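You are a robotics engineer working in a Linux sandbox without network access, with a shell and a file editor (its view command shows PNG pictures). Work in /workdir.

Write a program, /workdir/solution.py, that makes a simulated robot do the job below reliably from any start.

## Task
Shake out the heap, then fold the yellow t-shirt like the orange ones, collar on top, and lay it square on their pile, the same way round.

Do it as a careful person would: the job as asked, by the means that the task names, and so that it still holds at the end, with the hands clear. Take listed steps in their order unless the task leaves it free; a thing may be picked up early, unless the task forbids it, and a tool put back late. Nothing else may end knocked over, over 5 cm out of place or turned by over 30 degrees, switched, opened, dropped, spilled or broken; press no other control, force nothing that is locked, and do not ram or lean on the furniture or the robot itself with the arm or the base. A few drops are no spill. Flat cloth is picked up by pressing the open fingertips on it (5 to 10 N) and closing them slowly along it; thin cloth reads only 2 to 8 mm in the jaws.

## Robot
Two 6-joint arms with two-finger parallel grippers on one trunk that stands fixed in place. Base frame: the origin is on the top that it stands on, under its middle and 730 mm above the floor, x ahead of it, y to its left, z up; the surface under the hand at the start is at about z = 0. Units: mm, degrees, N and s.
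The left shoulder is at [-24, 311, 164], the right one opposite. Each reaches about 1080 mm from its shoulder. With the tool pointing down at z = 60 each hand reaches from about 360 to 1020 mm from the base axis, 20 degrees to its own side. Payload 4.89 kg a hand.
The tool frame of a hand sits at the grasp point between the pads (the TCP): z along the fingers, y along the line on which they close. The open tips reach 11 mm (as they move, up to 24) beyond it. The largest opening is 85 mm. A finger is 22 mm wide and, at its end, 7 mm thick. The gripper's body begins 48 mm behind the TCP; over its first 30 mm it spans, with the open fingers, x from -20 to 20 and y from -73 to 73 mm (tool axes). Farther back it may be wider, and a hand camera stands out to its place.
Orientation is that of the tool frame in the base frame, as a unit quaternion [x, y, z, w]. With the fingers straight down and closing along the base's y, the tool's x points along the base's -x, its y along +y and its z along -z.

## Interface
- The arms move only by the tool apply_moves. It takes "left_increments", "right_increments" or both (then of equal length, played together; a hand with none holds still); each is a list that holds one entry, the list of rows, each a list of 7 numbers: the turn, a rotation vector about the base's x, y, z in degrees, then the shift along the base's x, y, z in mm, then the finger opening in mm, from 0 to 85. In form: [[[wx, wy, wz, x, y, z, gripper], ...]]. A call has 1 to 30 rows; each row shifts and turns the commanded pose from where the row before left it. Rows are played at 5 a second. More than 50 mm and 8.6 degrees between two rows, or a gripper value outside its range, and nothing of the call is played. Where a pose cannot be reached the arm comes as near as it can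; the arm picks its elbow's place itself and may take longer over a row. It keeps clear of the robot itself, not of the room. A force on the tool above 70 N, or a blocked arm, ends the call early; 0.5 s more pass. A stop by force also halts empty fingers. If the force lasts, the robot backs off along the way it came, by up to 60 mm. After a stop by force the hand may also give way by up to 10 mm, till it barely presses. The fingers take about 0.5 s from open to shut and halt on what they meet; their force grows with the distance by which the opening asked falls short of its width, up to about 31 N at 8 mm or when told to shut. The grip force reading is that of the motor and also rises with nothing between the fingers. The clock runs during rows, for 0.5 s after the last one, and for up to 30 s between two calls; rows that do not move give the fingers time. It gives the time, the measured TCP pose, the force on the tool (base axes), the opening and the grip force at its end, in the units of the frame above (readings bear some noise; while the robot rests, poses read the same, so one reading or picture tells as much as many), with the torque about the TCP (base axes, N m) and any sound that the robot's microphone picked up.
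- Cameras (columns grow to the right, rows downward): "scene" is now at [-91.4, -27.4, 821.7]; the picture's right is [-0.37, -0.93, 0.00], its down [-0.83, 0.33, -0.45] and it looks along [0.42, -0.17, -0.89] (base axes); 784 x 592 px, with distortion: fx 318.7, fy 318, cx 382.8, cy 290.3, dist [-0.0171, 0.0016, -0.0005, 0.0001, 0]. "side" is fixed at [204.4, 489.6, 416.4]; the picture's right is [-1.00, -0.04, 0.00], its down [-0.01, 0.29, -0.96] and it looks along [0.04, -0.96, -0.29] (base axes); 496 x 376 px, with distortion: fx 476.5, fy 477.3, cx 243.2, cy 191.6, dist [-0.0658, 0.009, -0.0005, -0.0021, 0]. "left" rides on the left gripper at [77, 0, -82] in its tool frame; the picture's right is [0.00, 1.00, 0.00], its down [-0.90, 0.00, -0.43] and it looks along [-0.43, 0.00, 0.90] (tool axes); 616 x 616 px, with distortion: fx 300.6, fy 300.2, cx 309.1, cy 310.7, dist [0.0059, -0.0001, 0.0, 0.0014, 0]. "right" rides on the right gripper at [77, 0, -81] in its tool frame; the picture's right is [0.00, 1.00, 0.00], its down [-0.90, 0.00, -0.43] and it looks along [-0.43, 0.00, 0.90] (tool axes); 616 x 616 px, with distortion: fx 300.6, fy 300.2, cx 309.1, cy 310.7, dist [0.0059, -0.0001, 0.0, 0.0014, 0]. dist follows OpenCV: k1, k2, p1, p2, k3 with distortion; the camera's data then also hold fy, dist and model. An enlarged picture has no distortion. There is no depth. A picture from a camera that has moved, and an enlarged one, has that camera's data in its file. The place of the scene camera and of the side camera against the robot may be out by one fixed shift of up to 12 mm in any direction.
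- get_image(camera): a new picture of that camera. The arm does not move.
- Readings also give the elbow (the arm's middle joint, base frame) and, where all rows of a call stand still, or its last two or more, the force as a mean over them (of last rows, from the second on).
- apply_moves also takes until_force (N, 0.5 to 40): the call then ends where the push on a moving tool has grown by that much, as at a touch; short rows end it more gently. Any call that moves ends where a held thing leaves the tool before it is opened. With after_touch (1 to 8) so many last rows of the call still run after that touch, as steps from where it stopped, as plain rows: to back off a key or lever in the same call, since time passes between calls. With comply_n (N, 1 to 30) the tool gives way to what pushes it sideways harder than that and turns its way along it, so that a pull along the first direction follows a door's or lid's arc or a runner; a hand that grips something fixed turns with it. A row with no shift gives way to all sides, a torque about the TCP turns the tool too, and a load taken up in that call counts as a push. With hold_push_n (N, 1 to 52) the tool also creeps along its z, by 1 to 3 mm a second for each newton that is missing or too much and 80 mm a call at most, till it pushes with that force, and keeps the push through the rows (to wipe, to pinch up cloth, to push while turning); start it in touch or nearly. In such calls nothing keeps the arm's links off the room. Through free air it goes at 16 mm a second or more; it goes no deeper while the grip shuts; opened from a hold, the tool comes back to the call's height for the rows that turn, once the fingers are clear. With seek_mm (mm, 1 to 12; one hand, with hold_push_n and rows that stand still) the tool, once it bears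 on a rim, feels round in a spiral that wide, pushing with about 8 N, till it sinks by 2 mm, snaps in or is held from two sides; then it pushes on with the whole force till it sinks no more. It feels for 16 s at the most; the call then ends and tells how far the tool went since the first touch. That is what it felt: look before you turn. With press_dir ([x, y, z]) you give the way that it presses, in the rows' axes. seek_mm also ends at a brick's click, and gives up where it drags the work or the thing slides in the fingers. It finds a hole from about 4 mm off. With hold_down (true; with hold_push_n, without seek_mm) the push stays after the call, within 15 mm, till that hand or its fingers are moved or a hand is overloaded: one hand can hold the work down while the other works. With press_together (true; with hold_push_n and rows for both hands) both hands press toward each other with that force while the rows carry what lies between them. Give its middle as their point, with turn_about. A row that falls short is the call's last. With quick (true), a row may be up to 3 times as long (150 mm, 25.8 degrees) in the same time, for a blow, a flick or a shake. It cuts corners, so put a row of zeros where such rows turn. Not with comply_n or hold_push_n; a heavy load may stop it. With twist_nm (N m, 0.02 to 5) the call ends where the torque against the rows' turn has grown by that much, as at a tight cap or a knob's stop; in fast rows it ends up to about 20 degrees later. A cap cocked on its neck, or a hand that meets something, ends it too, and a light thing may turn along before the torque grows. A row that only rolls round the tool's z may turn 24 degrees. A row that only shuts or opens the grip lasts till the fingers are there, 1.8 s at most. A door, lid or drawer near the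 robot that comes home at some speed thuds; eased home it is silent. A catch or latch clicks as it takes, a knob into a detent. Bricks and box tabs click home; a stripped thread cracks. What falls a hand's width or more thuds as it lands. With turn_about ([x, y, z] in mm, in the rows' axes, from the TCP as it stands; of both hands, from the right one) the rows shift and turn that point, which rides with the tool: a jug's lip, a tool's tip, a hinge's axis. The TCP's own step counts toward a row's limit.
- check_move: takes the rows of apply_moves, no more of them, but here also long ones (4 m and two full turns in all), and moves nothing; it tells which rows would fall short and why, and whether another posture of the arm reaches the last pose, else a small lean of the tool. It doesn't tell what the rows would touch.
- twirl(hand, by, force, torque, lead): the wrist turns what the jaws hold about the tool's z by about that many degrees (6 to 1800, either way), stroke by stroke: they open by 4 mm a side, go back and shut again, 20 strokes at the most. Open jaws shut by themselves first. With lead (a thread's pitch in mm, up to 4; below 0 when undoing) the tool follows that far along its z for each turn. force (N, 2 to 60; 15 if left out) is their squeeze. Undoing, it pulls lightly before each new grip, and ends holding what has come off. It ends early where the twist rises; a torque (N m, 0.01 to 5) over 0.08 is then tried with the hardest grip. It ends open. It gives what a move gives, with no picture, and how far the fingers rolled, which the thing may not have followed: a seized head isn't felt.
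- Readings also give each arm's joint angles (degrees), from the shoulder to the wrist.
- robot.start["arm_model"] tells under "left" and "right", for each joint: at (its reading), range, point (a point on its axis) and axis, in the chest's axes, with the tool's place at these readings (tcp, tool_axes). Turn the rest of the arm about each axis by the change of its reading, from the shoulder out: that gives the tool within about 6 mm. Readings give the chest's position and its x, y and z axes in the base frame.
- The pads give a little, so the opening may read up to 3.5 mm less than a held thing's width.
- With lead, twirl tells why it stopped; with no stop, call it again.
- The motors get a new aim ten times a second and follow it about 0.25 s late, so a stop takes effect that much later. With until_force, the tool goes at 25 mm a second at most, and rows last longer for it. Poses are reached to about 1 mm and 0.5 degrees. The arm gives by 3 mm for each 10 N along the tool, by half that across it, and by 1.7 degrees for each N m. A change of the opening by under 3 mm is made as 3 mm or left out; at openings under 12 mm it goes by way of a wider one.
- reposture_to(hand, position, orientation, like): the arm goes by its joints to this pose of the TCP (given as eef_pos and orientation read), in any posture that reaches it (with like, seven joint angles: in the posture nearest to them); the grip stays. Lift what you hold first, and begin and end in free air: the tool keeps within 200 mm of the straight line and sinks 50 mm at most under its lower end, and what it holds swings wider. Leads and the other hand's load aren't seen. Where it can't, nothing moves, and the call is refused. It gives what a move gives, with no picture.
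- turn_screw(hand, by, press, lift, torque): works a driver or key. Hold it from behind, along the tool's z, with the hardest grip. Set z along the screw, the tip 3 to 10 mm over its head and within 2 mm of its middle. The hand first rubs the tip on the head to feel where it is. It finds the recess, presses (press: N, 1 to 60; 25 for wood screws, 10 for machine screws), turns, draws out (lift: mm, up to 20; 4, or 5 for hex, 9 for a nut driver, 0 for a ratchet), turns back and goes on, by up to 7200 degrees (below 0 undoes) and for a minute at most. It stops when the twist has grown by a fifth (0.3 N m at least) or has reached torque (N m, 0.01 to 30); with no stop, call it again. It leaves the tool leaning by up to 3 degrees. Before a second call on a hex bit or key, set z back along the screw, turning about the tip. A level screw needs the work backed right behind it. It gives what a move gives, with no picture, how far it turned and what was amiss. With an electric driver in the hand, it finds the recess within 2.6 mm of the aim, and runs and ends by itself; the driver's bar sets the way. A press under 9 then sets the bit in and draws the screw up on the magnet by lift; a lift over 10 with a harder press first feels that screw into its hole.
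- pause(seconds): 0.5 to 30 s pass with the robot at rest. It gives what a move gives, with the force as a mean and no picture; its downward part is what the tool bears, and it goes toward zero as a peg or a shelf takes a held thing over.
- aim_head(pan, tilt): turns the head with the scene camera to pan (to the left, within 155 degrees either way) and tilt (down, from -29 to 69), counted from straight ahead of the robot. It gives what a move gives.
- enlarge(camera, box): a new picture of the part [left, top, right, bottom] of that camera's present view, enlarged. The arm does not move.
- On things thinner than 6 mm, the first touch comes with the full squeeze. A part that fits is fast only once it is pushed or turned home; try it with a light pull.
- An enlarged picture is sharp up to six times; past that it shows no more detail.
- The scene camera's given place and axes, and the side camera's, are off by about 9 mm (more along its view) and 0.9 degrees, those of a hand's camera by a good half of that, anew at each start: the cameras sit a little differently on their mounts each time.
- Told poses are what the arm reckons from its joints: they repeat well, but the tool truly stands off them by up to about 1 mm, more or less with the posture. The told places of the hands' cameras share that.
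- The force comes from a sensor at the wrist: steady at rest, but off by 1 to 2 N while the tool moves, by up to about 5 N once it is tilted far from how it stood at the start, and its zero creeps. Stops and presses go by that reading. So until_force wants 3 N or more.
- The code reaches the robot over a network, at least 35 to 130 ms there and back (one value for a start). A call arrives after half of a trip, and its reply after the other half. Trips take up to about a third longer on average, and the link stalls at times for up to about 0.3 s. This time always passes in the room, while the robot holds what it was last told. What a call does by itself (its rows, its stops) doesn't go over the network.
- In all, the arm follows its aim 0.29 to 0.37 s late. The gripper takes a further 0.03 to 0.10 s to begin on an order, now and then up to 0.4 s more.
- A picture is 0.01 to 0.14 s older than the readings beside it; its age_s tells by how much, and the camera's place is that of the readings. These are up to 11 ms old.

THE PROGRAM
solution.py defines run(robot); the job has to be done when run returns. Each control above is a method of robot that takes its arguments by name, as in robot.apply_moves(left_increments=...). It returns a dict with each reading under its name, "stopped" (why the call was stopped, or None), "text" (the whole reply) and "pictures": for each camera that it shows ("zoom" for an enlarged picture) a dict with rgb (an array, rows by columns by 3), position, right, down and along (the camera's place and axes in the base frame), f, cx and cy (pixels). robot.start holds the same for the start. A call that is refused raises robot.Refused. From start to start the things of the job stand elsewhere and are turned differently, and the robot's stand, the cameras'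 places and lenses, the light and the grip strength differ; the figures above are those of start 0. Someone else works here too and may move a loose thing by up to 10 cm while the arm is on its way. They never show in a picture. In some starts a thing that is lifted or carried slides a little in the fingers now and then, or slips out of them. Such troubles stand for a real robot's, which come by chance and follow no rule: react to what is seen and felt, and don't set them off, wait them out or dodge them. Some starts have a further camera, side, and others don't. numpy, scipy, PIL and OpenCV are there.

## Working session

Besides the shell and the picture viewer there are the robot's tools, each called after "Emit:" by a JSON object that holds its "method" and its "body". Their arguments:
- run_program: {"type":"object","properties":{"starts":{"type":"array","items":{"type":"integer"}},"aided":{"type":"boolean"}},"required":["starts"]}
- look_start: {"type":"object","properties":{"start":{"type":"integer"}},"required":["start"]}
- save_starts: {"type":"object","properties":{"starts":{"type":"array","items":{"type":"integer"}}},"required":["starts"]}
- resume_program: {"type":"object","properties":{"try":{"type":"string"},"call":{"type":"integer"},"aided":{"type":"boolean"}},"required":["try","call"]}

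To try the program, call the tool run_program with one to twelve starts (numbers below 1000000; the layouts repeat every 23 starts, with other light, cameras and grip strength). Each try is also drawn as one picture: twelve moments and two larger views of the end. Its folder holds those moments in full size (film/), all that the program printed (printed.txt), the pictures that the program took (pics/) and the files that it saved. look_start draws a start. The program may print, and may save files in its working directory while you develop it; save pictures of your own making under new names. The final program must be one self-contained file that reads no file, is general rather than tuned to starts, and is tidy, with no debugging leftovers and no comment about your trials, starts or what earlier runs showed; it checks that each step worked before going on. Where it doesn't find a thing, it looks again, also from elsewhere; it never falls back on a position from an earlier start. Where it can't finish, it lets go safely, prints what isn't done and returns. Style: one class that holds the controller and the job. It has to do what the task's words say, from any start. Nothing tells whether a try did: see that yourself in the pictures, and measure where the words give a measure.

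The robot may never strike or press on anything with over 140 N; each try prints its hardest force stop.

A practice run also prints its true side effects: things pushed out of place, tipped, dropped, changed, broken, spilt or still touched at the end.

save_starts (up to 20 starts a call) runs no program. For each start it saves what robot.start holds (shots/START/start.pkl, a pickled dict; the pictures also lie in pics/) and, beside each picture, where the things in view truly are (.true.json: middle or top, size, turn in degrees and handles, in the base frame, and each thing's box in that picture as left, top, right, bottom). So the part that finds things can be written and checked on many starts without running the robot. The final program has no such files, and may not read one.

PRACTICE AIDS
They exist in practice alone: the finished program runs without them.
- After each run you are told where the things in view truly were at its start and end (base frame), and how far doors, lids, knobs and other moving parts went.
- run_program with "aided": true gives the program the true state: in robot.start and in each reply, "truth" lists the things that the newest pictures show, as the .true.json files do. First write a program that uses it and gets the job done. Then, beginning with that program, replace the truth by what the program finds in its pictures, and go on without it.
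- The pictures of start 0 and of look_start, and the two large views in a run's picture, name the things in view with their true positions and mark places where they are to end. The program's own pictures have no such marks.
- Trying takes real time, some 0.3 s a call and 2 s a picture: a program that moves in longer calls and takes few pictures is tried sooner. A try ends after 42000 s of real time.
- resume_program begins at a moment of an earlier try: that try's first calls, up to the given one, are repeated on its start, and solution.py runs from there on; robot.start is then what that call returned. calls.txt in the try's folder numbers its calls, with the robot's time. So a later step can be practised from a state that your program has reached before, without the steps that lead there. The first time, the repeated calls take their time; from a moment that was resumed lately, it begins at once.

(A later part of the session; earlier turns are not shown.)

```bash
cd /workdir && cat dev/head.py dev/ctl.py
```

```text
"""Shake out the yellow t-shirt, fold it like the orange ones and lay it on their pile."""
import contextlib
import itertools
import math
from collections import namedtuple

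import cv2
import numpy as np
from scipy import ndimage
from scipy.spatial.transform import Rotation

HANDS = ("left", "right")
SIDE = {"left": 1, "right": -1}
OTHER = {"left": "right", "right": "left"}
DOWN = np.diag([-1.0, 1.0, -1.0])   # tool axes with the fingers down, closing along y
ROW_TIME = 0.2
OPENING = 40.0                      # of the fingers for a pinch, mm
TIP = 24.0                          # shut fingertips beyond the TCP, mm

# Arm dimensions, mm.
UPPER_ARM, FOREARM, WRIST_SIDE, WRIST_AHEAD, WRIST_TO_TCP = 425.0, 392.0, 134.0, 100.0, 242.0

# Top view of the table: base-frame place of its first pixel, mm per pixel, size.
MAP_X, MAP_Y, MAP_STEP, MAP_SHAPE = 760.0, 620.0, 2.0, (480, 720)

# The flat shirt, mm: across from its middle line and along from the hem. Half of the outline and its corners.
PATTERN = np.array([(0, 0), (168, 0), (175, 286), (216, 266), (279, 352), (220, 400), (156, 436),
                    (74, 468), (60, 481), (0, 471)], float)
CORNERS = {"hem": (PATTERN[1], (0.7, -0.7)), "sleeve": (PATTERN[4], (1.0, 0.1))}     # place and way out
SUN, SUN_RADIUS = 340.0, 30.0       # the white disc of the motif, on the middle line
LENGTH = PATTERN[:, 1].max()
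UPPER_SLEEVE = 195.0                # from the middle line to where a side is held for laying the shirt out
INSET = 18.0                        # a pinch lies this far inside a corner
HEM, REACH = PATTERN[1, 0], PATTERN[:, 0].max()    # from the middle line to a hem corner and to a sleeve's tip
PLEAT, WAIST_PLEAT = 18.0, 28.0     # this much cloth stands up between the fingers; in the wide pinch at the waist

PILE_TOP = 47.0
ROLL = 158.0                        # the last joint is kept this near to its middle
TIME_LIMIT, REDO_LIMIT = 620.0, 420.0

# Where to pinch, the yaws that the hand may have there (the best first), the way out to the cloth's edge,
# the hand's turn to come and the tilts it may have.
Grasp = namedtuple("Grasp", "place yaws out turn tilts", defaults=(np.zeros(2), 0.0, range(-50, 51, 10)))
# Both hands level: the middle and the heading of the line from the right one to the left one, its length and height;
# the speed and least number of rows on the way there; how much the hands should lean inward and forward.
Bar = namedtuple("Bar", "middle line span z speed rows inward forward", defaults=(400.0, 1, 0.0, 0.0))
# Masks of the shirt and of its motif in the top view, and the place of the motif's sun if all of it shows.
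Shirt = namedtuple("Shirt", "mask motif sun")
# A shoulder in the right hand and the hem in the left: whether on the fold line, and toward which x the sleeve will hang.
Hold = namedtuple("Hold", "grasps on_line way")


class Trouble(Exception):
    """A step did not work out; the job goes on from a fresh look."""


class NoWay(Trouble):
    """The planner found no free way; nothing has moved."""


def unit(v):
    v = np.asarray(v, float)
    return v / np.maximum(np.linalg.norm(v, axis=-1, keepdims=True), 1e-9)


def heading(v):
    return math.degrees(math.atan2(v[1], v[0]))


def direction(degrees):
    return np.array([math.cos(math.radians(degrees)), math.sin(math.radians(degrees))])


def wrap(degrees):
    return (degrees + 180.0) % 360.0 - 180.0


def turned(degrees):
    """The rows ahead and left of a frame with this heading."""
    return np.stack([direction(degrees), direction(degrees + 90)])


def closing_along(*headings):
    """The yaws at which the fingers close along these headings."""
    return [wrap(line + quarter) for line in headings for quarter in (90, -90)]


def stop(xy=None, z=None, yaw=None, lean=None, grip=None, speed=400.0, rows=1, wish=None, firm=0.0):
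    """A waypoint of the fingertips; what is left out stays.

    The planner picks a missing lean near the wish, and firm holds it there about the line on which the fingers close.
    """
    return dict(xy=xy, z=z, yaw=yaw, lean=lean, grip=grip, speed=speed, rows=rows, wish=wish, firm=firm)


class ShirtFolder:
    def __init__(self, robot):
        self.robot = robot
        self.state = dict(robot.start)
        chest = np.array(self.state["chest position"], float)
        self.shoulder = {h: chest + self.state["arm_model"][h]["point"][0] for h in HANDS}
        self.grip = {h: 85.0 if self.gap(h) > 80 else self.gap(h) for h in HANDS}
        self.camera_error = {h: np.zeros(2) for h in HANDS}     # of what it sees on the table, at yaw 0
        self.wall_x, self.wall_y = np.inf, -np.inf
        self.obstacles = {}             # name -> (middle, radius, height)
        self.pile = None                # middle, heading of the collar end, length and width
        self.sides_folded = False
        self.repeats = self.setbacks = 0
        self.chance = np.random.default_rng(0)
        steps = np.arange(-80.0, 81.0, 10.0)
        leans = np.stack(np.meshgrid(steps, steps), -1).reshape(-1, 2)
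        self.leans = leans[np.linalg.norm(leans, axis=1) <= 81]
        rows, cols = np.indices(MAP_SHAPE)
        self.map_xy = self.to_table(np.stack([cols, rows], -1))

    # ---------------------------------------------------------------- readings

    def call(self, name, **arguments):
        reply = getattr(self.robot, name)(**arguments)
        self.state.update(reply)
        return reply

    def gap(self, hand):
        return float(self.state[hand + "_finger_gap"])

    def force(self, hand):
        return np.array(self.state[hand + "_force"], float)

    def pose(self, hand):
        """Fingertip place, yaw and lean of a hand as one vector."""
        axes = Rotation.from_quat(self.state[hand + "_orientation"]).as_matrix()
        along = axes[:, 2]
        lean = unit(along[:2]) * math.degrees(math.acos(np.clip(-along[2], -1, 1)))
        flat = self.axes(np.array([0, 0, 0, 0, *lean])).T @ axes
        yaw = -math.degrees(math.atan2(flat[1, 0], flat[0, 0]))
        tcp = np.array(self.state[hand + "_eef_pos"])
        facing = self.facing(hand, tcp - WRIST_TO_TCP * along)
        return np.array([*(tcp + TIP * along), facing + wrap(yaw - facing), *lean])

    # ---------------------------------------------------------------- arm model

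    @staticmethod
    def axes(poses):
        """Tool axes for poses (x, y, z, yaw, lean to x, lean to y)."""
        flat = np.radians(np.reshape(poses, (-1, 6)))
        zero = np.zeros(len(flat))
        lean = Rotation.from_rotvec(np.stack([flat[:, 5], -flat[:, 4], zero], 1))
        yaw = Rotation.from_rotvec(np.stack([zero, zero, flat[:, 3]], 1))
        return ((lean * yaw).as_matrix() @ DOWN).reshape(np.shape(poses)[:-1] + (3, 3))

    def facing(self, hand, wrist):
        """The yaw at which the last joint is in the middle of its range, with the wrist over a place."""
        out = wrist[:2] - self.shoulder[hand][:2]
        offset = math.degrees(math.asin(min(WRIST_SIDE / np.linalg.norm(out), 1)))
        return heading(out) + SIDE[hand] * offset

    def arm(self, hand, poses):
        """Balls that cover the arm at these poses, their radii, and how far the joints are from their ends."""
        mirror = np.array([1.0, -SIDE[hand], 1.0])
        axes = self.axes(poses) * mirror[:, None]
        x, y, z = axes[..., 0], axes[..., 1], axes[..., 2]
        base, tip = self.shoulder[hand] * mirror, poses[..., :3] * mirror
        wrist = tip - (WRIST_TO_TCP + TIP) * z
        out = wrist - base
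        radius = np.hypot(out[..., 0], out[..., 1])
        pan = np.arctan2(out[..., 1], out[..., 0]) - np.arcsin(WRIST_SIDE / np.maximum(radius, WRIST_SIDE + 1))
        zero = np.zeros_like(pan)
        ahead = np.stack([np.cos(pan), np.sin(pan), zero], -1)
        side = np.stack([-np.sin(pan), np.cos(pan), zero], -1)
        link = unit(np.cross(z, side))
        knee = wrist - WRIST_AHEAD * link
        far, high = ((knee - base) * ahead).sum(-1), knee[..., 2] - base[2]
        span = np.hypot(far, high)
        cosine = (UPPER_ARM ** 2 + span ** 2 - FOREARM ** 2) / (2 * UPPER_ARM * np.maximum(span, 1))
        rise = np.arctan2(high, far) + np.arccos(np.clip(cosine, -1, 1))
        elbow = base + UPPER_ARM * (np.cos(rise)[..., None] * ahead + np.sin(rise)[..., None] * [0, 0, 1])
        cuff = knee - 127 * side
        roll = np.degrees(np.arctan2((np.cross(link, -x) * z).sum(-1), -(link * x).sum(-1)))
        balls = [(tip - 45 * z, 28), (tip - 90 * z + 38 * y, 26), (tip - 90 * z - 38 * y, 26),
                 (tip + 77 * x - 106 * z, 24), (tip - 145 * z, 48),
                 (wrist + 55 * z, 44), (wrist - 20 * z, 50), (knee - 15 * link, 48), (knee - 64 * side, 44),
                 (cuff - 15 * side, 48), (0.75 * cuff + 0.25 * elbow, 42), (0.5 * cuff + 0.5 * elbow, 44),
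                 (0.25 * cuff + 0.75 * elbow, 44), (elbow + 10 * side, 64), (elbow + 150 * side, 102),
                 (0.33 * base + 0.67 * elbow + 138 * side, 58), (0.67 * base + 0.33 * elbow + 138 * side, 58),
                 (base + 150 * side, 98), (base + 0 * side, 96), (base + 0 * side - [0, 0, 130], 82)]
        room = np.stack([UPPER_ARM + FOREARM - span, span - 135, radius - WRIST_SIDE - 10,
                         6 * (168 - np.abs(roll)), 300 * (0.9 - np.abs((z * side).sum(-1)))], -1)
        centres = np.stack([b[0] for b in balls], -2) * mirror
        return centres.astype(np.float32), np.array([b[1] for b in balls], np.float32), room

    @staticmethod
    def ball_gaps(a, a_radii, b, b_radii):
        square = (a * a).sum(-1)[..., :, None] + (b * b).sum(-1)[..., None, :] - 2 * a @ np.swapaxes(b, -1, -2)
        gaps = np.sqrt(np.maximum(square, 0)) - a_radii[:, None] - b_radii
        return gaps.reshape(gaps.shape[:-2] + (-1,))

    def crowding(self, hand, poses, other=None):
        """Cost of poses by their nearness to walls, things, the robot and the joints' ends; and the least gap."""
        balls, radii, room = self.arm(hand, poses)
        moving, size = balls[..., :17, :], radii[:17]
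        gaps = [room, self.wall_x - moving[..., 0] - size, moving[..., 1] - self.wall_y - size,
                moving[..., 1:, 2] - size[1:] + 10,
                np.concatenate([self.ball_gaps(balls[..., :7, :], radii[:7], balls[..., 10:17, :], radii[10:17]) - 20,
                                self.ball_gaps(balls[..., :10, :], radii[:10], balls[..., 17:, :], radii[17:])], -1)]
        mast = [8.0, 0.0] + np.clip(moving[..., 2:3] - 100, 0, 800) * [-0.16, 0.0]
        gaps.append(np.linalg.norm(moving[..., :2] - mast, axis=-1) - size - 22)
        for middle, radius, height in self.obstacles.values():
            beside = np.linalg.norm(moving[..., :2] - middle, axis=-1) - radius
            gaps.append(np.maximum(beside, moving[..., 2] - height) - size + 15)
        if other is not None:
            other_balls, other_radii, _ = self.arm(OTHER[hand], other)
            gaps.append(self.ball_gaps(balls[..., :15, :], radii[:15], other_balls[..., :18, :], other_radii[:18]) - 3)
        self.parts = gaps  # DEV
        gaps = np.concatenate(gaps, -1)
        return (np.maximum(35 - gaps, 0) ** 2 + 10 * np.maximum(5 - gaps, 0) ** 2).sum(-1), gaps.min(-1)

    # ---------------------------------------------------------------- moving

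    def timetable(self, routes):
        """Rows (pose, opening, wished lean, its weights) of the hands through their waypoints; free leans are NaN."""
        now = {h: np.array([*self.pose(h), self.grip[h], *self.pose(h)[4:6], 0.02, routes[h][0]["firm"]]) for h in routes}
        table = {h: [now[h].copy()] for h in routes}
        for index in range(max(map(len, routes.values()))):
            goals, count = {}, 1
            for hand, route in routes.items():
                point = route[index] if index < len(route) else stop(lean=None if np.isnan(now[hand][4]) else now[hand][4:6])
                goal = now[hand].copy()
                goal[4:6], goal[7:] = np.nan, (0, 0, 0.02 if point["wish"] is None else 0.4, point["firm"])
                for key, part in (("xy", slice(0, 2)), ("z", 2), ("yaw", 3), ("lean", slice(4, 6)), ("grip", 6),
                                  ("lean", slice(7, 9)), ("wish", slice(7, 9))):
                    if point[key] is not None:
                        goal[part] = point[key]
                change = goal - now[hand]
                count = max(count, point["rows"], math.ceil(abs(change[3]) / 20 - 0.1),
                            math.ceil(np.linalg.norm(change[:3]) / (point["speed"] * ROW_TIME) - 0.1))
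                goals[hand] = goal
            for hand, goal in goals.items():
                rows = now[hand] + np.outer(np.arange(1, count + 1) / count, goal - now[hand])
                if not np.abs(goal[4:6] - now[hand][4:6]).max() < 3:
                    rows[:, 4:6] = np.nan
                rows[-1] = goal
                table[hand].extend(rows)
                now[hand] = goal
        return {h: np.array(rows) for h, rows in table.items()}

    def choose_leans(self, hand, rows, other):
        """Fill the free leans of a hand's rows with the smoothest ones that keep the arm clear."""
        free = np.isnan(rows[:, 4])
        if not free.any():
            return rows
        options = np.repeat(rows[:, None, :6], len(self.leans), 1)
        options[free, :, 4:6] = self.leans + (rows[free, None, 7:9] + 5) % 10 - 5
        cost = np.zeros(options.shape[:2])
        cost[free] = self.crowding(hand, options[free], None if other is None else other[free, None, :6])[0]
        off = options[..., 4:6] - rows[:, None, 7:9]
        sideways = (off * np.array([direction(yaw) for yaw in rows[:, 3]])[:, None]).sum(-1)
        cost += rows[:, 9:10] * (off ** 2).sum(-1) + rows[:, 10:] * sideways ** 2
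        total, came_from = cost[0], []
        for i in range(1, len(rows)):
            a, b = options[i, :, 4:6], options[i - 1, :, 4:6]
            steps = total + 0.6 * ((a * a).sum(1)[:, None] + (b * b).sum(1) - 2 * a @ b.T)
            came_from.append(steps.argmin(1))
            total = cost[i] + steps.min(1)
        picks = [int(total.argmin())]
        for back in reversed(came_from):
            picks.append(int(back[picks[-1]]))
        leans = options[np.arange(len(rows)), picks[::-1], 4:6]
        rows = rows.copy()
        rows[free, 4:6] = ndimage.convolve1d(leans, [0.25, 0.5, 0.25], axis=0, mode="nearest")[free]
        return rows

    def plan(self, routes):
        """Rows (pose and opening) for the hands that move, clear of the room and of each other."""
        table = self.timetable(routes)
        count = len(next(iter(table.values())))
        plan = {h: None if h in table else np.tile(self.pose(h), (count, 1)) for h in HANDS}
        for hand in list(table) + list(table)[:len(table) - 1]:
            plan[hand] = self.choose_leans(hand, table[hand], plan[OTHER[hand]])
        turns = np.max([np.linalg.norm(np.diff(plan[h][:, 3:6], axis=0), axis=1) for h in table], 0)
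        times = np.concatenate([[0]] + [i + np.arange(1, n + 1) / n
                                        for i, n in enumerate(np.maximum(np.ceil(turns / 23), 1))])
        plan = {h: np.stack([np.interp(times, np.arange(count), c) for c in plan[h].T[:7]], 1) for h in HANDS}
        for hand in table:
            gaps = self.crowding(hand, plan[hand][:, :6], plan[OTHER[hand]][:, :6])[1]
            self.check_gaps(hand, gaps, plan[hand])
        return {h: plan[h] for h in table}

    def check_gaps(self, hand, gaps, rows):
        if gaps.min() < min(gaps[0], 0) - 6:
            raise NoWay(f"no free way for the {hand} arm")

    def move(self, **routes):
        """Take the hands through their waypoints together."""
        plan, increments = self.plan(routes), {}
        for hand, rows in plan.items():
            axes = self.axes(rows[:, :6])
            tcp = rows[:, :3] - TIP * axes[:, :, 2]
            pressing = self.force(hand)[2]
            if pressing > 3:            # the commanded pose lies under the measured one
                tcp[0, 2] -= 0.3 * min(pressing, 20)
            turns = Rotation.from_matrix(axes[1:] @ np.swapaxes(axes[:-1], 1, 2)).as_rotvec(degrees=True)
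            increments[hand] = np.column_stack([turns, np.diff(tcp, axis=0), np.clip(rows[1:, 6], 0, 85)])
        for first in range(0, len(increments[hand]), 30):
            stopped = self.play({h: rows[first:first + 30] for h, rows in increments.items()}, quick=True)
            miss = max(np.linalg.norm(self.pose(h)[:3] - rows[:first + 31][-1, :3]) for h, rows in plan.items())
            if stopped or miss > 14:
                raise Trouble(f"a move ended early: {stopped or 'out of reach'}")

    def travel(self, routes):
        """Take empty hands through their waypoints: together, else one after the other."""
        for hands in (list(routes), list(routes)[:1], list(routes)[1:]):
            try:
                if hands:
                    self.move(**{h: routes[h] for h in hands})
                    break
            except NoWay:
                continue
        else:
            raise NoWay("no free way for the arms")
        if len(hands) < len(routes):
            self.move(**{h: route for h, route in routes.items() if h not in hands})

    def play(self, increments, **options):
        """Play rows as they are; tell why they were stopped, if they were."""
        rows = {h + "_increments": [np.round(part, 3).tolist()] for h, part in increments.items()}
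        try:
            reply = self.call("apply_moves", **rows, **options)
        except self.robot.Refused as refusal:
            raise Trouble(f"a move was refused: {refusal}")
        self.grip.update({h: float(part[-1][6]) for h, part in increments.items()})
        return reply["stopped"]

    # ---------------------------------------------------------------- seeing

    @staticmethod
    def to_table(pixels):
        pixels = np.asarray(pixels, float)
        return np.stack([MAP_X - MAP_STEP * pixels[..., 1], MAP_Y - MAP_STEP * pixels[..., 0]], -1)

    @staticmethod
    def to_map(points):
        points = np.asarray(points, float)
        return np.stack([MAP_Y - points[..., 1], MAP_X - points[..., 0]], -1) / MAP_STEP

    @staticmethod
    def project(picture, points):
        rays = np.asarray(points, np.float32) - picture["position"].astype(np.float32)
        rays = rays @ np.stack([picture["right"], picture["down"], picture["along"]], 1).astype(np.float32)
        depth = np.maximum(rays[..., 2], 1)
        x, y = np.clip(rays[..., 0] / depth, -2, 2), np.clip(rays[..., 1] / depth, -2, 2)
        k1, k2, p1, p2, _ = map(float, picture.get("dist", np.zeros(5)))
        r2 = x * x + y * y
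        gain = 1 + k1 * r2 + k2 * r2 * r2
        u = x * gain + 2 * p1 * x * y + p2 * (r2 + 2 * x * x)
        v = y * gain + 2 * p2 * x * y + p1 * (r2 + 2 * y * y)
        return picture["f"] * u + picture["cx"], picture.get("fy", picture["f"]) * v + picture["cy"]

    def photograph(self, hand):
        """A hand camera's picture, with the first row that the fingers may hide."""
        picture = dict(self.call("get_image", camera=hand)["pictures"][hand])
        pose = self.pose(hand)
        edge = pose[:3] + self.axes(pose) @ [12, 0, 0 if self.gap(hand) < 70 else -10]
        picture["last_row"] = float(self.project(picture, edge)[1]) - 8
        picture["position"] = picture["position"] - [*(self.camera_error[hand] @ turned(pose[3])), 0]
        return picture

    def top_view(self, picture, height=0.0):
        """Log colours of the plane at this height, seen from above, and where they are known."""
        u, v = self.project(picture, np.dstack([self.map_xy, np.full(MAP_SHAPE, height)]))
        rows, cols = picture["rgb"].shape[:2]
        known = (u > 1) & (u < cols - 2) & (v > 1) & (v < min(rows - 2, picture.get("last_row", rows)))
        rgb = cv2.GaussianBlur(picture["rgb"].astype(np.float32), (0, 0), 0.6)
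        return np.log(cv2.remap(rgb, u, v, cv2.INTER_LINEAR) + 6), known

    def on_table(self, margin=0.0):
        return (self.map_xy[..., 0] < self.wall_x - margin) & (self.map_xy[..., 1] > self.wall_y + margin)

    def colours(self, picture, height=0.0):
        """Masks of the colours in a top view, told apart against the colour of the table."""
        logs, known = self.top_view(picture, height)
        red, blue = logs[..., 0] - logs[..., 1], logs[..., 1] - logs[..., 2]
        hue, light = blue - 1.5 * red, logs[..., 1]
        known &= self.on_table(-4)
        wood = known & (hue < 0.1) & (red > 0.1) & (red < 0.42) & (self.map_xy[..., 0] > 100)
        if wood.sum() < 500:
            raise Trouble("the table is not in view")
        red, blue, hue, light = (c - np.median(c[wood][::7]) for c in (red, blue, hue, light))
        return dict(known=known, light=light,
                    yellow=known & (hue > 0.27) & (blue > 0.1) & (red > -0.32) & (light > -0.7),
                    green=known & (hue > 0.35) & (red <= -0.32) & (blue > -0.2) & (light > -0.7),
                    white=known & (light > 0.35) & (red < -0.15) & (blue <= 0.1),
                    orange=known & (red > 0.08) & (blue > 0.05) & (hue < 0.1) & (light + red > 0.3),
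                    reddish=known & (red > 0.1) & (light > -0.9),
                    blue=known & (red < -0.36) & (blue < -0.42))

    @staticmethod
    def largest(mask):
        count, labels, stats, _ = cv2.connectedComponentsWithStats(mask.astype(np.uint8), connectivity=4)
        return labels == 1 + np.argmax(stats[1:, cv2.CC_STAT_AREA]) if count > 1 else np.zeros_like(mask)

    @staticmethod
    def morph(mask, operation, size):
        disc = cv2.getStructuringElement(cv2.MORPH_ELLIPSE, (size, size))
        return cv2.morphologyEx(mask.astype(np.uint8), operation, disc) > 0

    @staticmethod
    def filled(mask):
        outlines, _ = cv2.findContours(mask.astype(np.uint8), cv2.RETR_EXTERNAL, cv2.CHAIN_APPROX_SIMPLE)
        return cv2.drawContours(np.zeros(mask.shape, np.uint8), outlines, -1, 1, -1) > 0

    @staticmethod
    def hull(mask):
        canvas = np.zeros(mask.shape, np.uint8)
        if mask.any():
            cv2.fillConvexPoly(canvas, cv2.convexHull(cv2.findNonZero(mask.astype(np.uint8))), 1)
        return canvas > 0

    def shirt_mask(self, colours):
        yellow = self.morph(colours["yellow"], cv2.MORPH_OPEN, 3)
        body = self.largest(self.morph(yellow | colours["green"], cv2.MORPH_CLOSE, 3))
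        if (body & yellow).sum() * MAP_STEP ** 2 < 3000:
            raise Trouble("the yellow shirt is not in view")
        return self.filled(body)

    def outline(self, mask):
        outlines, _ = cv2.findContours(mask.astype(np.uint8), cv2.RETR_EXTERNAL, cv2.CHAIN_APPROX_NONE)
        return self.to_table(max(outlines, key=len)[:, 0])

    # ---------------------------------------------------------------- pinching

    def pinch_poses(self, grasps, height, alone=False):
        """For each hand's grasp, the pose with most room; and the cost of these poses."""
        options = {}
        for hand, grasp in grasps.items():
            poses, costs = [], []
            for rank, yaw in enumerate(grasp.yaws):
                rolls = np.abs([yaw, yaw + grasp.turn]) * (len(grasp.yaws) > 1)
                place = grasp.place - 13 * abs(grasp.out @ direction(yaw + 90)) * grasp.out    # both fingers on the cloth
                for tilt in grasp.tilts:
                    poses.append([*place, height, yaw, *(tilt * direction(yaw))])
                    costs.append(120 * (rank // 2) + 0.4 * tilt ** 2 + 0.005 * (rolls ** 2).sum()
                                 + 0.02 * (np.maximum(rolls - 110, 0) ** 3).sum())
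            poses = np.array(poses)
            costs = costs + self.crowding(hand, poses)[0] + 0.5 * self.crowding(hand, poses + [0, 0, 60, 0, 0, 0])[0]
            best = np.argsort(costs)[:32]
            options[hand] = poses[best], costs[best]
        if alone:
            return {hand: poses[best[0]]}, costs[best[0]]
        for hand in HANDS:
            options.setdefault(hand, (self.pose(hand)[None], np.zeros(1)))
        (left, left_costs), (right, right_costs) = options["left"], options["right"]
        pairs = self.crowding("left", np.repeat(left[:, None], len(right), 1), right[None])[0]
        pairs += left_costs[:, None] + right_costs - self.crowding("left", left)[0][:, None]
        i, j = np.unravel_index(pairs.argmin(), pairs.shape)
        return {h: pose for h, pose in (("left", left[i]), ("right", right[j])) if h in grasps}, pairs[i, j]

    def approach(self, grasps, height, opening, clearance):
        """Bring the open fingertips just over their places: both together, else one after the other."""
        routes = {}
        for hand, pose in self.pinch_poses(grasps, height)[0].items():
            lean = pose[4:6]
            level = height + 2 + 11 * math.sin(math.radians(np.linalg.norm(lean)))
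            routes[hand] = [stop(pose[:2], height + clearance, pose[3], grip=opening, speed=650, wish=lean),
                            stop(z=level + 14, lean=lean, speed=550), stop(z=level, lean=lean)]
        self.travel(routes)

    def over_pile(self, place):
        return np.linalg.norm(place - self.pile[0]) < 165

    def pinch(self, grasps, height=0.0, opening=OPENING, clearance=110.0, push=7.0):
        """Press the open fingertips on the cloth at each hand's place and shut them slowly along it."""
        if any(self.over_pile(grasp.place) for grasp in grasps.values()):
            height = PILE_TOP + 20
        self.approach(grasps, height, opening, clearance)
        wait = 4 + round(height / 3.5)
        closing = np.linspace(opening, 12, round(opening / 8))[1:]
        rows = np.zeros((wait + len(closing) + 4, 7))
        rows[:-4, 6] = np.concatenate([np.full(wait, opening), closing])
        rows[wait:, 3] = 0.6 * (-1) ** np.arange(len(closing) + 4)    # rows that move do not wait for the fingers
        rows[-1, 5] = 12
        if self.slow_pinch:  # DEV
            self.play({h: rows[:-3] for h in grasps}, hold_push_n=push); return self.check_hold(*grasps)  # DEV
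        self.play({h: rows[:-4] for h in grasps}, hold_push_n=push)
        self.play({h: rows[-4:] for h in grasps})
        self.check_hold(*grasps)

    def holds(self, hand):
        return self.grip[hand] == 0 and 1.0 < self.gap(hand) < 30

    def check_hold(self, *hands):
        for hand in hands:
            if not self.holds(hand):
                raise Trouble(f"the {hand} hand holds no cloth")
```

```bash
cd /workdir && cat dev/job.py | head -420
```

```text
    # ---------------------------------------------------------------- looking

    def withdrawal(self, hand):
        """Waypoints that open a hand and draw it back and up from where it is."""
        pose = self.pose(hand)
        if pose[2] > 200 and self.grip[hand] > 0:
            return [stop(lean=pose[4:6])] * 3
        back = pose[:3] - 25 * self.axes(pose)[:, 2]
        return [stop(lean=pose[4:6], grip=max(self.grip[hand], 34.0), rows=2), stop(back[:2], back[2] + 15, wish=pose[4:6]),
                stop(z=max(back[2] + 70, 140), speed=550)]

    def aside(self, hand):
        """A waypoint out of the other hand's way."""
        return stop((self.wall_x - 330, self.wall_y + 1030) if hand == "left" else (self.wall_x - 230, self.wall_y + 250),
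                    430, 0, speed=600)

    def go_and_look(self):
        """Let go, and take the right hand over the work place and the left one over the pile."""
        over_pile = self.pile[0] + [30, -35] if self.pile else (self.wall_x - 345, self.wall_y + 840)
        views = {"left": stop(over_pile, 430, 0, grip=85, speed=650, wish=(0, 0)),
                 "right": stop((self.wall_x - 250, self.wall_y + 400), 450, 0, grip=85, speed=650, wish=(0, 0))}
        busy = any(self.pose(h)[2] < 200 or self.grip[h] == 0 for h in HANDS)
        try:
            self.move(**{h: self.withdrawal(h) * busy + [views[h]] for h in HANDS})
        except NoWay:
            self.travel({h: self.withdrawal(h) for h in HANDS})
            self.travel({h: [views[h]] for h in HANDS})

    def search(self, finder, *hands):
        """What a finder makes of a hand's picture; if nothing, it looks again from other places."""
        starts = {h: self.pose(h) for h in hands}
        for shift, hand in itertools.product((None, (-50, -70, 60), (-70, 70, 60), (30, 0, 80)), hands):
            try:
                if shift:
                    place = starts[hand][:3] + np.multiply(shift, [1, SIDE[hand], 1])
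                    self.move(**{hand: [stop(place[:2], place[2], wish=(shift[0] / 5, 0))]})
                return finder(self.photograph(hand))
            except Trouble as trouble:
                reason = trouble
        raise reason

    def find_shirt(self, picture, height):
        colours = self.colours(picture, height)
        mask = self.shirt_mask(colours)
        unseen = ~colours["known"] & self.on_table(4)
        if (self.morph(mask, cv2.MORPH_DILATE, 5) & unseen).sum() > 60:
            raise Trouble("the yellow shirt is not in full view")
        inside = self.morph(mask, cv2.MORPH_ERODE, 7)
        sun = self.map_xy[self.largest(colours["white"] & inside)]
        self.note("sun", len(sun) * MAP_STEP ** 2 / (math.pi * SUN_RADIUS ** 2))  # DEV
        whole = len(sun) * MAP_STEP ** 2 > 0.6 * math.pi * SUN_RADIUS ** 2
        return Shirt(mask, (colours["green"] | colours["white"]) & inside, sun.mean(0) if whole else None)

    def keep_pile(self, picture):
        """Note where the pile and the other heap are in a picture."""
        self.find_other_heap(picture)
        self.pile = self.find_pile(picture)
        self.obstacles["pile"] = (self.pile[0], 145.0, PILE_TOP)

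    def align_camera(self, hand, place):
        """Look down on a thing with the hand turned two opposite ways: half the shift seen is what the camera sits off."""
        views, first = [], self.facing(hand, place) - 90
        for yaw, size in ((first, 150), (first + 180, 120)):
            self.travel({OTHER[hand]: [self.aside(OTHER[hand])],
                         hand: [stop(place + 65 * direction(yaw), 440, yaw, grip=85, speed=650, wish=(0, 0))]})
            logs = self.top_view(self.photograph(hand), 35.0)[0]
            views.append(cv2.getRectSubPix(logs[..., 0] - logs[..., 2], (size, size), tuple(self.to_map(place))))
        _, likeness, _, at = cv2.minMaxLoc(cv2.matchTemplate(*views, cv2.TM_CCOEFF_NORMED))
        if likeness > 0.8:
            self.camera_error[hand] = turned(first) @ (self.to_table(at) - self.to_table([15, 15])) / 2

    def survey(self):
        """Find the walls and the pile, and align the hands' cameras."""
        self.find_walls([self.robot.start["pictures"][h] for h in HANDS])
        self.go_and_look()
        self.search(self.keep_pile, "left", "right")
        heap = self.search(lambda picture: self.find_shirt(picture, 30.0), "right").mask
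        for hand, place in (("left", self.pile[0]), ("right", self.map_xy[heap].mean(0))):
            with contextlib.suppress(Trouble):
                self.align_camera(hand, place)

    # ---------------------------------------------------------------- carrying with both hands

    def hand_line(self):
        """Middle, heading and length of the line from the right hand to the left one."""
        left, right = self.pose("left")[:2], self.pose("right")[:2]
        return (left + right) / 2, heading(left - right), np.linalg.norm(left - right)

    def follow(self, hand, path, line, yaw, tilt):
        """A hand's poses at the bars of a path, when it starts on a line with this yaw and inward tilt."""
        poses, side = [], SIDE[hand]
        for bar, turn in zip(path, np.cumsum(wrap(np.diff([line] + [bar.line for bar in path])))):
            place = bar.middle + side * bar.span / 2 * direction(bar.line)
            lean = [-side * (tilt + bar.inward), -bar.forward] @ turned(bar.line)
            facing = self.facing(hand, place - (WRIST_TO_TCP + TIP) * np.sin(np.radians(lean)))
            poses.append([*place, bar.z, np.clip(yaw + turn, facing - ROLL, facing + ROLL), *lean])
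        return np.array(poses)

    def carry(self, path, tilts=None):
        """Take both hands, with the cloth between them, through a list of bars; with tilts, they keep their leans."""
        line, routes = self.hand_line()[1], {}
        for hand in HANDS:
            poses = self.follow(hand, path, line, self.pose(hand)[3], tilts[hand] if tilts else 0.0)
            routes[hand] = [stop(pose[:2], bar.z, pose[3], speed=bar.speed, rows=bar.rows, wish=pose[4:6] if tilts else None,
                                 firm=5.0 if tilts and not bar.forward else 0.0) for bar, pose in zip(path, poses)]
        self.move(**routes)
        self.check_hold(*HANDS)

    def hang(self, middle, height):
        """Lift the shirt with both hands side by side and pull it taut between them; return their span."""
        start, line, span = self.hand_line()
        turn = wrap(90 - line)
        self.carry([Bar(start + part * (middle - start), line + part * turn, span - 15, 100 + math.sqrt(part) * (height - 100), 500)
                    for part in np.linspace(0, 1, 2 + int(abs(turn) / 30))])
        rows = np.zeros((20, 7))
        for _ in range(2):
            rows[:, 4] = min(5.0, (600 - self.hand_line()[2]) / 40)
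            if self.play({"left": rows, "right": -rows}, until_force=3.5) or self.hand_line()[2] > 590:
                break
        self.check_hold(*HANDS)
        return self.hand_line()[2] - 12

    # ---------------------------------------------------------------- shaking out

    @staticmethod
    def corner_grasp(tip, out):
        return Grasp(tip - INSET * out, closing_along(*(heading(out) + 90 + skew for skew in (0, -25, 25, -50, 50, 90))), out)

    def choose_tip(self, mask, match):
        """The grasp for the right hand alone: best a sleeve's tip, then a corner beside a long fold, then any sharp tip."""
        cloth = self.map_xy[self.morph(mask, cv2.MORPH_ERODE, 5)]
        middle = cloth[np.linalg.norm(cloth - cloth.mean(0), axis=1).argmin()]
        end = cloth[np.linalg.norm(cloth - middle, axis=1).argmax()]
        fold = cloth[np.linalg.norm(cloth - end, axis=1).argmax()] - end
        tips = []
        for tip, out, fill in self.find_tips(mask):
            beside = np.linalg.norm(fold) > 430 and abs((tip - end) @ direction(heading(fold) + 90)) > 160
            tips.append((3 * fill - np.linalg.norm(tip - middle) / 400 - beside, tip, out))
        if match and match["score"] > 450:
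            sleeves = (self.find_corner(mask, match, "sleeve", side) for side in (-1, 1))
            tips += [(-3 * sure, tip, out) for tip, out, sure in filter(None, sleeves)]
        options = [(cost, self.corner_grasp(tip, out)) for cost, tip, out in tips
                   if np.linalg.norm(tip - self.pile[0]) > 200] + [(3.0, Grasp(middle, closing_along(0, 90)))]
        return min(options, key=lambda option: option[0] + 0.3 * self.setbacks * self.chance.random()
                   + self.pinch_poses({"right": option[1]}, 0.0, alone=True)[1] / 4000)[1]

    def shake_and_string_out(self):
        """Shake the shirt in the right hand and draw it out in a line; return its far tip, way out and length."""
        lane, end = self.wall_x - 135, self.wall_y + 120
        route = [stop(z=480 if self.over_pile(self.pose("right")[:2]) else 170), stop((lane - 60, end + 490), 590, speed=550)]
        route += [stop(z=z, speed=700) for z in (590, 480, 480, 590, 590, 480, 480, 590)]
        route += [stop((lane, end + ahead), z, speed=speed, rows=rows) for ahead, z, speed, rows in self.string_path]
        watch = stop((self.wall_x - 230, end + 500), 400, 0, grip=85, speed=600)
        self.move(right=route, left=[self.aside("left")] * (len(route) - 3) + [watch])
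        self.check_hold("right")
        mask = self.shirt_mask(self.colours(self.photograph("left"), 6.0))
        here = self.pose("right")[:2]
        tips = self.find_tips(mask)
        if not tips:
            raise Trouble("no corner of the shirt sticks out")
        tip, out, _ = max(tips, key=lambda found: np.linalg.norm(found[0] - here))
        return tip, out, np.linalg.norm(tip - here)

    def shake_out(self, mask, match):
        """Shake the shirt by one tip after another till it hangs full length, then lay it out by both ends.

        From a sleeve the opposite hem corner hangs lowest, and the other way round.
        """
        grasp = self.choose_tip(mask, match)
        if grasp.place[1] > self.pose("left")[1] - 200:
            self.move(left=[self.aside("left")])
        for enough in (500, 495, 470, 450, 420):
            self.pinch({"right": grasp}, clearance=150.0)
            tip, out, length = self.shake_and_string_out()
            grasp = self.corner_grasp(tip, out)
            if length > enough:
                break
            self.move(right=self.withdrawal("right"), left=[self.aside("left")])
        else:
            raise Trouble("the shirt stays tangled")
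        self.pinch({"left": grasp})
        self.lay_by_ends()

    def shake(self, y, height):
        """Hang the shirt from both hands; return a maker of bars along x, and the bars that shake it."""
        x = max(self.wall_x - 250, 300)
        span = self.hang(np.array([x, y]), height)

        def bar(ahead, z, speed, rows=1):
            return Bar(np.array([ahead, y]), 90.0, span, z, speed, rows)

        return bar, [bar(x, height + dz, 700) for dz in (0, -90, -90, 0, 0)]

    def near_limit(self):
        return max(self.wall_x - 450, 205)

    def lay_by_ends(self):
        """Lay the shirt down, folded along its diagonal; on a narrow table its lower part gets the room."""
        bar, path = self.shake(min(self.wall_y + 500, self.pile[0][1] - 310), 390)
        near, far = self.near_limit(), self.wall_x - 75
        spare = max(320 - (far - near), 0)
        self.carry(path + [bar(near, 390, 350), bar(near, 355, 250, 3), bar(far - 50 + 0.4 * spare, 70 + spare, 330),
                           bar(far + 0.35 * spare, 20 + 0.7 * spare, 250), bar(far, 20, 250)])

    def lay_by_side(self, way):
        """Lay the shirt down, away from the robot or toward it; the side that is held gets the room."""
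        bar, path = self.shake(self.work_y(), 560)
        first, last = (self.near_limit(), self.wall_x - 50)[::way]
        self.carry(path + [bar(first, 520, 550), bar(first, abs(last - first) + 10, 450, 2),
                           bar(last - 50 * way, 70, 330), bar(last, 20, 250)])

    # ---------------------------------------------------------------- folding

    def fold_lines(self):
        """From the shirt's middle line to its side folds, at each hand."""
        half = float(np.clip(self.pile[2][1] / 2 + self.widen, 102, 110))
        return {"right": half, "left": half - self.taper}

    def work_y(self):
        """The middle of a shirt that lies across before the robot, beside the pile."""
        return float(np.clip(self.pile[0][1] - 400, self.wall_y + 320, self.shoulder["right"][1] + 230))

    def is_cloth(self, mask, points):
        cols, rows = np.clip(np.rint(self.to_map(points)).astype(int), 0, np.subtract(MAP_SHAPE[::-1], 1)).T
        return mask[rows, cols]

    def edge_point(self, mask, place, out):
        """A place just inside the cloth's edge on the line through a place, going outward; None if no edge is near."""
        points = place + np.outer(np.arange(-40.0, 26.0), out)
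        cloth = self.is_cloth(mask, points)
        return points[np.flatnonzero(cloth).max()] - 16 * out if cloth[0] and not cloth[-1] else None

    def fold_grasps(self, shirt, match, side):
        """Grasps at the hem and the shoulder on one side's fold line and how sure they are, if that side lies open and face up."""
        if shirt.sun is None:
            return None
        halves = self.fold_lines()
        (corner, local), fit = self.refit(match, np.array([side * HEM, 0.0]), (20 * side, -5), (180 * side, 130))
        middle_line = shirt.sun - corner + side * HEM * local[0]
        _, axes = self.frame(shirt.sun, heading(middle_line))
        above = np.interp(halves["right"], *PATTERN[7:3:-1].T) - SUN
        shoulder = self.edge_point(shirt.mask, shirt.sun + [side * halves["right"], above] @ axes, axes[1])
        hem = self.edge_point(shirt.mask, corner - side * (HEM - halves["left"]) * local[0], -local[1])
        self.note("fits", side, fit, np.linalg.norm(middle_line), wrap(heading(axes[1]) - heading(local[1])), shoulder, hem,  # DEV
                  None if shoulder is None else (shoulder - shirt.sun) @ axes[1] + 16 - above)  # DEV
        if shoulder is None or hem is None or fit < 0.55 or abs(np.linalg.norm(middle_line) - SUN) > 28:
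            return None
        outside = shirt.sun + np.array([[side * (halves["right"] + 40), 62], [side * (halves["right"] + 55), 0]]) @ axes
        if axes[1] @ local[1] < 0.97 or abs(axes[0, 0]) < 0.85 or not self.is_cloth(shirt.mask, outside).all():
            return None
        closings = closing_along(*(heading(axes[0]) + skew for skew in (0, -10, 10, -20, 20)))
        return Grasp(hem, closings), Grasp(shoulder, closings), fit + 2.5 + (shoulder - shirt.sun) @ axes[1] / 100

    def side_grasps(self, mask, match, side):
        """Grasps at the hem corner and the sleeve of one side and how sure they are, if both lie free."""
        corner, sleeve = (self.find_corner(mask, match, kind, side) for kind in ("hem", "sleeve"))
        if corner is None:
            return None
        place = np.array([side * UPPER_SLEEVE, np.interp(UPPER_SLEEVE, *PATTERN[7:3:-1].T)])
        (point, local), fit = self.refit(match, place, (40 * side, 300), (285 * side, 490))
        upper = self.edge_point(mask, point, local[1])
        if fit > 0.56 and upper is not None and (self.upper_hold or not sleeve):
            closings = closing_along(*(heading(local[0]) - 25 * side + skew for skew in (0, -25, 25, -50, 50, 90)))
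            return self.corner_grasp(*corner[:2]), Grasp(upper, closings, local[1]), corner[2] + fit
        return sleeve and (self.corner_grasp(*corner[:2]), self.corner_grasp(*sleeve[:2]), corner[2] + sleeve[2])

    def side_hold(self, shirt, match):
        """The best hold of one side of the shirt that the arms can take, if any."""
        best, most = None, 0.0
        for side, on_line in itertools.product((-1, 1), (True, False)):
            found = self.fold_grasps(shirt, match, side) if on_line else self.side_grasps(shirt.mask, match, side)
            if not found:
                continue
            hem, top, sure = found
            turn = wrap(90 - heading(hem.place - top.place))
            if abs(turn) > 145 or self.over_pile(hem.place) or self.over_pile(top.place):
                continue
            grasps = {"left": hem._replace(turn=turn), "right": top._replace(turn=turn)}
            merit = sure - self.pinch_poses(grasps, 0.0)[1] / 6000
            self.note("side", side, hem.place.round(), top.place.round(), on_line, sure, merit, turn)  # DEV
            if merit > most:
                outward = side * direction(heading(match["frame"][1][0]) + turn)
                best, most = Hold(grasps, on_line, 1 if outward[0] > 0 else -1), merit
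        return best

    def fold_sides(self, way):
        """Held along one fold line, its sleeve hangs behind; lay down the other sleeve, turn back and lay the body over it."""
        y, halves = self.work_y(), self.fold_lines()
        half = halves["right"]
        crease = self.wall_x - np.clip(self.wall_x - 420, 80, 115) - (2 * half if way > 0 else 0)
        flap = REACH - half
        span = self.hang(np.array([crease + way * (flap + 15), y]), REACH + half - PLEAT + 25)
        routes = {}
        for hand in HANDS:
            body = 2 * halves[hand] - PLEAT - self.z_depth
            path = [(flap + 5, body + flap + 12, 200, 1), (-10, body, 200, 1), (-10, body, 200, 2), (50, body - 35, 200, 1),
                    (body - 43, 62, 200, 1), (body - 2, 14, 150, 1)]
            routes[hand] = [stop((crease + way * ahead, y + SIDE[hand] * span / 2), z, speed=speed, rows=rows)
                            for ahead, z, speed, rows in path]
        self.sides_folded = True
        self.move(**routes)
        self.check_hold(*HANDS)

    def measure(self, shirt, guess):
        """The box of a folded shirt, with the heading of its collar; what juts out at its ends and sides; the motif's offset."""
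        if shirt.motif.sum() < 600:
            raise Trouble("the motif is not on top")
        middle, angle, size = self.fit_box(shirt.mask, guess)
        local = (self.outline(shirt.mask) - middle) @ turned(angle).T
        jutting = np.stack([-local.min(0), local.max(0)]) - size / 2
        return middle, angle, size, jutting, (self.map_xy[shirt.motif].mean(0) - middle) @ turned(angle).T

    def find_strip(self, shirt):
        """Middle, heading of the collar and size of the shirt, if it lies face up with both sides folded under well."""
        if shirt.motif.sum() < 600:
            return None
        middle, angle, size, jutting, offset = self.measure(shirt, -90.0)
        self.note("box", middle, angle, size, jutting, offset)  # DEV
        if (np.abs(size - [LENGTH - 8, self.pile[2][1] + 4]) < [30, self.strip_slack]).all() \
                and (jutting < [26, 18]).all() and offset[0] > 0 and abs(offset[1]) < 22:
            return middle, angle, size
        return None

    # ---------------------------------------------------------------- stacking

    def way_to_pile(self, waist, line, span, length):
        """The bars that lift the shirt by its waist, turn it and lay it on the pile from the collar end."""
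        middle, angle, _ = self.pile
        ahead, drop, inward = direction(angle), length / 2 - WAIST_PLEAT, self.inward
        end = middle - (length / 4 - WAIST_PLEAT - self.end_shift) * ahead
        first, top = end + (drop + self.pile_lead) * ahead, PILE_TOP + drop + 30
        path = [Bar(waist, line, span, 50, 200), Bar(waist, line, span, drop + 15, 260, inward=inward)]
        path += [Bar(waist + part * (first - waist), line + part * wrap(angle + 90 - line), span, top, 260, inward=inward)
                 for part in (0.25, 0.5, 0.75, 1.0)]
        return path + [Bar(first, angle + 90, span, top - self.sink, rows=4, inward=inward),
                       Bar(end + 140 * ahead, angle + 90, span, PILE_TOP + 125, self.lay_speed, inward=inward),
                       Bar(end + 50 * ahead, angle + 90, span, PILE_TOP + 66, self.lay_speed, inward=inward / 2, forward=15),
                       Bar(end, angle + 90, span, PILE_TOP + 20, 130, forward=15)]

    def waist_grasps(self, path):
        """Grasps square to the shirt at the first bar, tilted so that the arms have room all the way as they are."""
        path = [path[0]._replace(z=5)] + path
        line, tilts, poses = path[0].line, np.arange(-15, 31, 5), {}
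        for hand in HANDS:      # the cameras point away from each other
            poses[hand] = np.array([self.follow(hand, path, line, line - 90 - 90 * SIDE[hand], tilt) for tilt in tilts])
        left, right = np.broadcast_arrays(poses["left"][:, None], poses["right"])
        costs = self.crowding("left", left, right)[0] + self.crowding("right", right, left)[0]
        costs = costs @ ([3.0] + [0.1 if bar.forward else 1.0 for bar in path[1:]]) + 0.5 * np.add.outer(tilts ** 2, tilts ** 2)
        picks = np.unravel_index(costs.argmin(), costs.shape)
        self.note("waist", costs.min(), tilts[list(picks)])  # DEV
        return {h: Grasp(poses[h][pick, 0, :2], [poses[h][pick, 0, 3]], tilts=[tilts[pick]]) for h, pick in zip(HANDS, picks)}

    def stack(self, strip):
        """Lift the shirt by its waist, so that it hangs in two halves, and lay it on the pile, collar up."""
        self.search(self.keep_pile, "left", "right")
        waist, collar, (length, width) = strip
        span = max(width - 2 * self.waist_inset, 100.0)
        grasps = self.waist_grasps(self.way_to_pile(waist + self.waist_shift * direction(collar), collar + 90, span, length))
        self.pinch(grasps, 3.0, 2 * WAIST_PLEAT + 4, push=9.0)
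        self.sides_folded = False
        waist, line, span = self.hand_line()
        path, tilts = self.way_to_pile(waist, line, span + 3, length), {h: grasps[h].tilts[0] for h in HANDS}
        self.carry(path[:-3], tilts)
        self.carry(path[-3:], tilts)

    def check_pile(self):
        """Look at the shirt on the pile from above; raise what is wrong with it."""
        def finder(picture):
            return self.find_shirt(picture, PILE_TOP + 13), self.colours(picture, PILE_TOP)["orange"]

        self.go_and_look()
        middle, angle, size = self.pile
        shirt, orange = self.search(finder, "left")
        own_middle, own_angle, own_size, jutting, offset = self.measure(shirt, angle)
        shift, larger = turned(angle) @ (own_middle - middle), own_size - size - [10, 8]
        uncovered = self.morph(orange & ~self.morph(shirt.mask, cv2.MORPH_DILATE, 27), cv2.MORPH_OPEN, 5)
        self.note("packet", shift, wrap(own_angle - angle), own_size, size, jutting, offset, uncovered.sum())  # DEV
        if (np.maximum(np.abs(larger), np.abs(shift) + np.abs(larger) / 2) > 23).any() or uncovered.sum() > 250:
            raise Trouble("the shirt does not lie square on the pile")
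        if abs(offset[1]) > 25 or (jutting > [24, 17]).any():
            raise Trouble("the shirt on the pile is not folded neatly")

    # ---------------------------------------------------------------- the job

    def set_down(self):
        """Bring whatever the hands still hold down to the table."""
        held = [h for h in HANDS if self.holds(h) and self.pose(h)[2] > 120]
        if len(held) == 2:
            middle, line, span = self.hand_line()
            place = np.array([self.wall_x - 130, self.wall_y + 410])
            self.carry([Bar(middle, line, span - 10, 350), Bar(place - [130, 0], 90.0, span - 10, 350), Bar(place, 90.0, span - 10, 30)])
        elif held:
            hand, other = held[0], OTHER[held[0]]
            self.move(**{other: self.withdrawal(other) + [self.aside(other)]})
            self.move(**{hand: [stop(z=520), stop((self.wall_x - 170, self.wall_y + 620)),
                                stop((self.wall_x - 150, self.wall_y + 380), 40)]})

    def next_step(self):
        """Look at the shirt and do what it needs next; tell whether it has been laid on the pile."""
        self.go_and_look()
        if not self.sides_folded:
            with contextlib.suppress(Trouble):
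                self.keep_pile(self.photograph("left"))
        shirt = self.search(lambda picture: self.find_shirt(picture, 9.0 if self.sides_folded else 4.0), "right", "left")
        self.repeats += 1
        strip = self.find_strip(shirt) if self.sides_folded and self.repeats < 3 else None
        if strip:
            self.stack(strip)
            return True
        self.sides_folded = False
        match = self.match_pattern(shirt)
        hold = self.side_hold(shirt, match) if match and match["score"] > 380 and self.repeats < 5 else None
        if hold is None:
            self.repeats = 0
            self.shake_out(shirt.mask, match)
            return False
        origin, axes = match["frame"]
        face_up = (np.linalg.norm(self.map_xy[shirt.motif] - origin - 325 * axes[1], axis=1) < 90).sum() > 25
        self.note("hold", hold[1:], face_up)  # DEV
```

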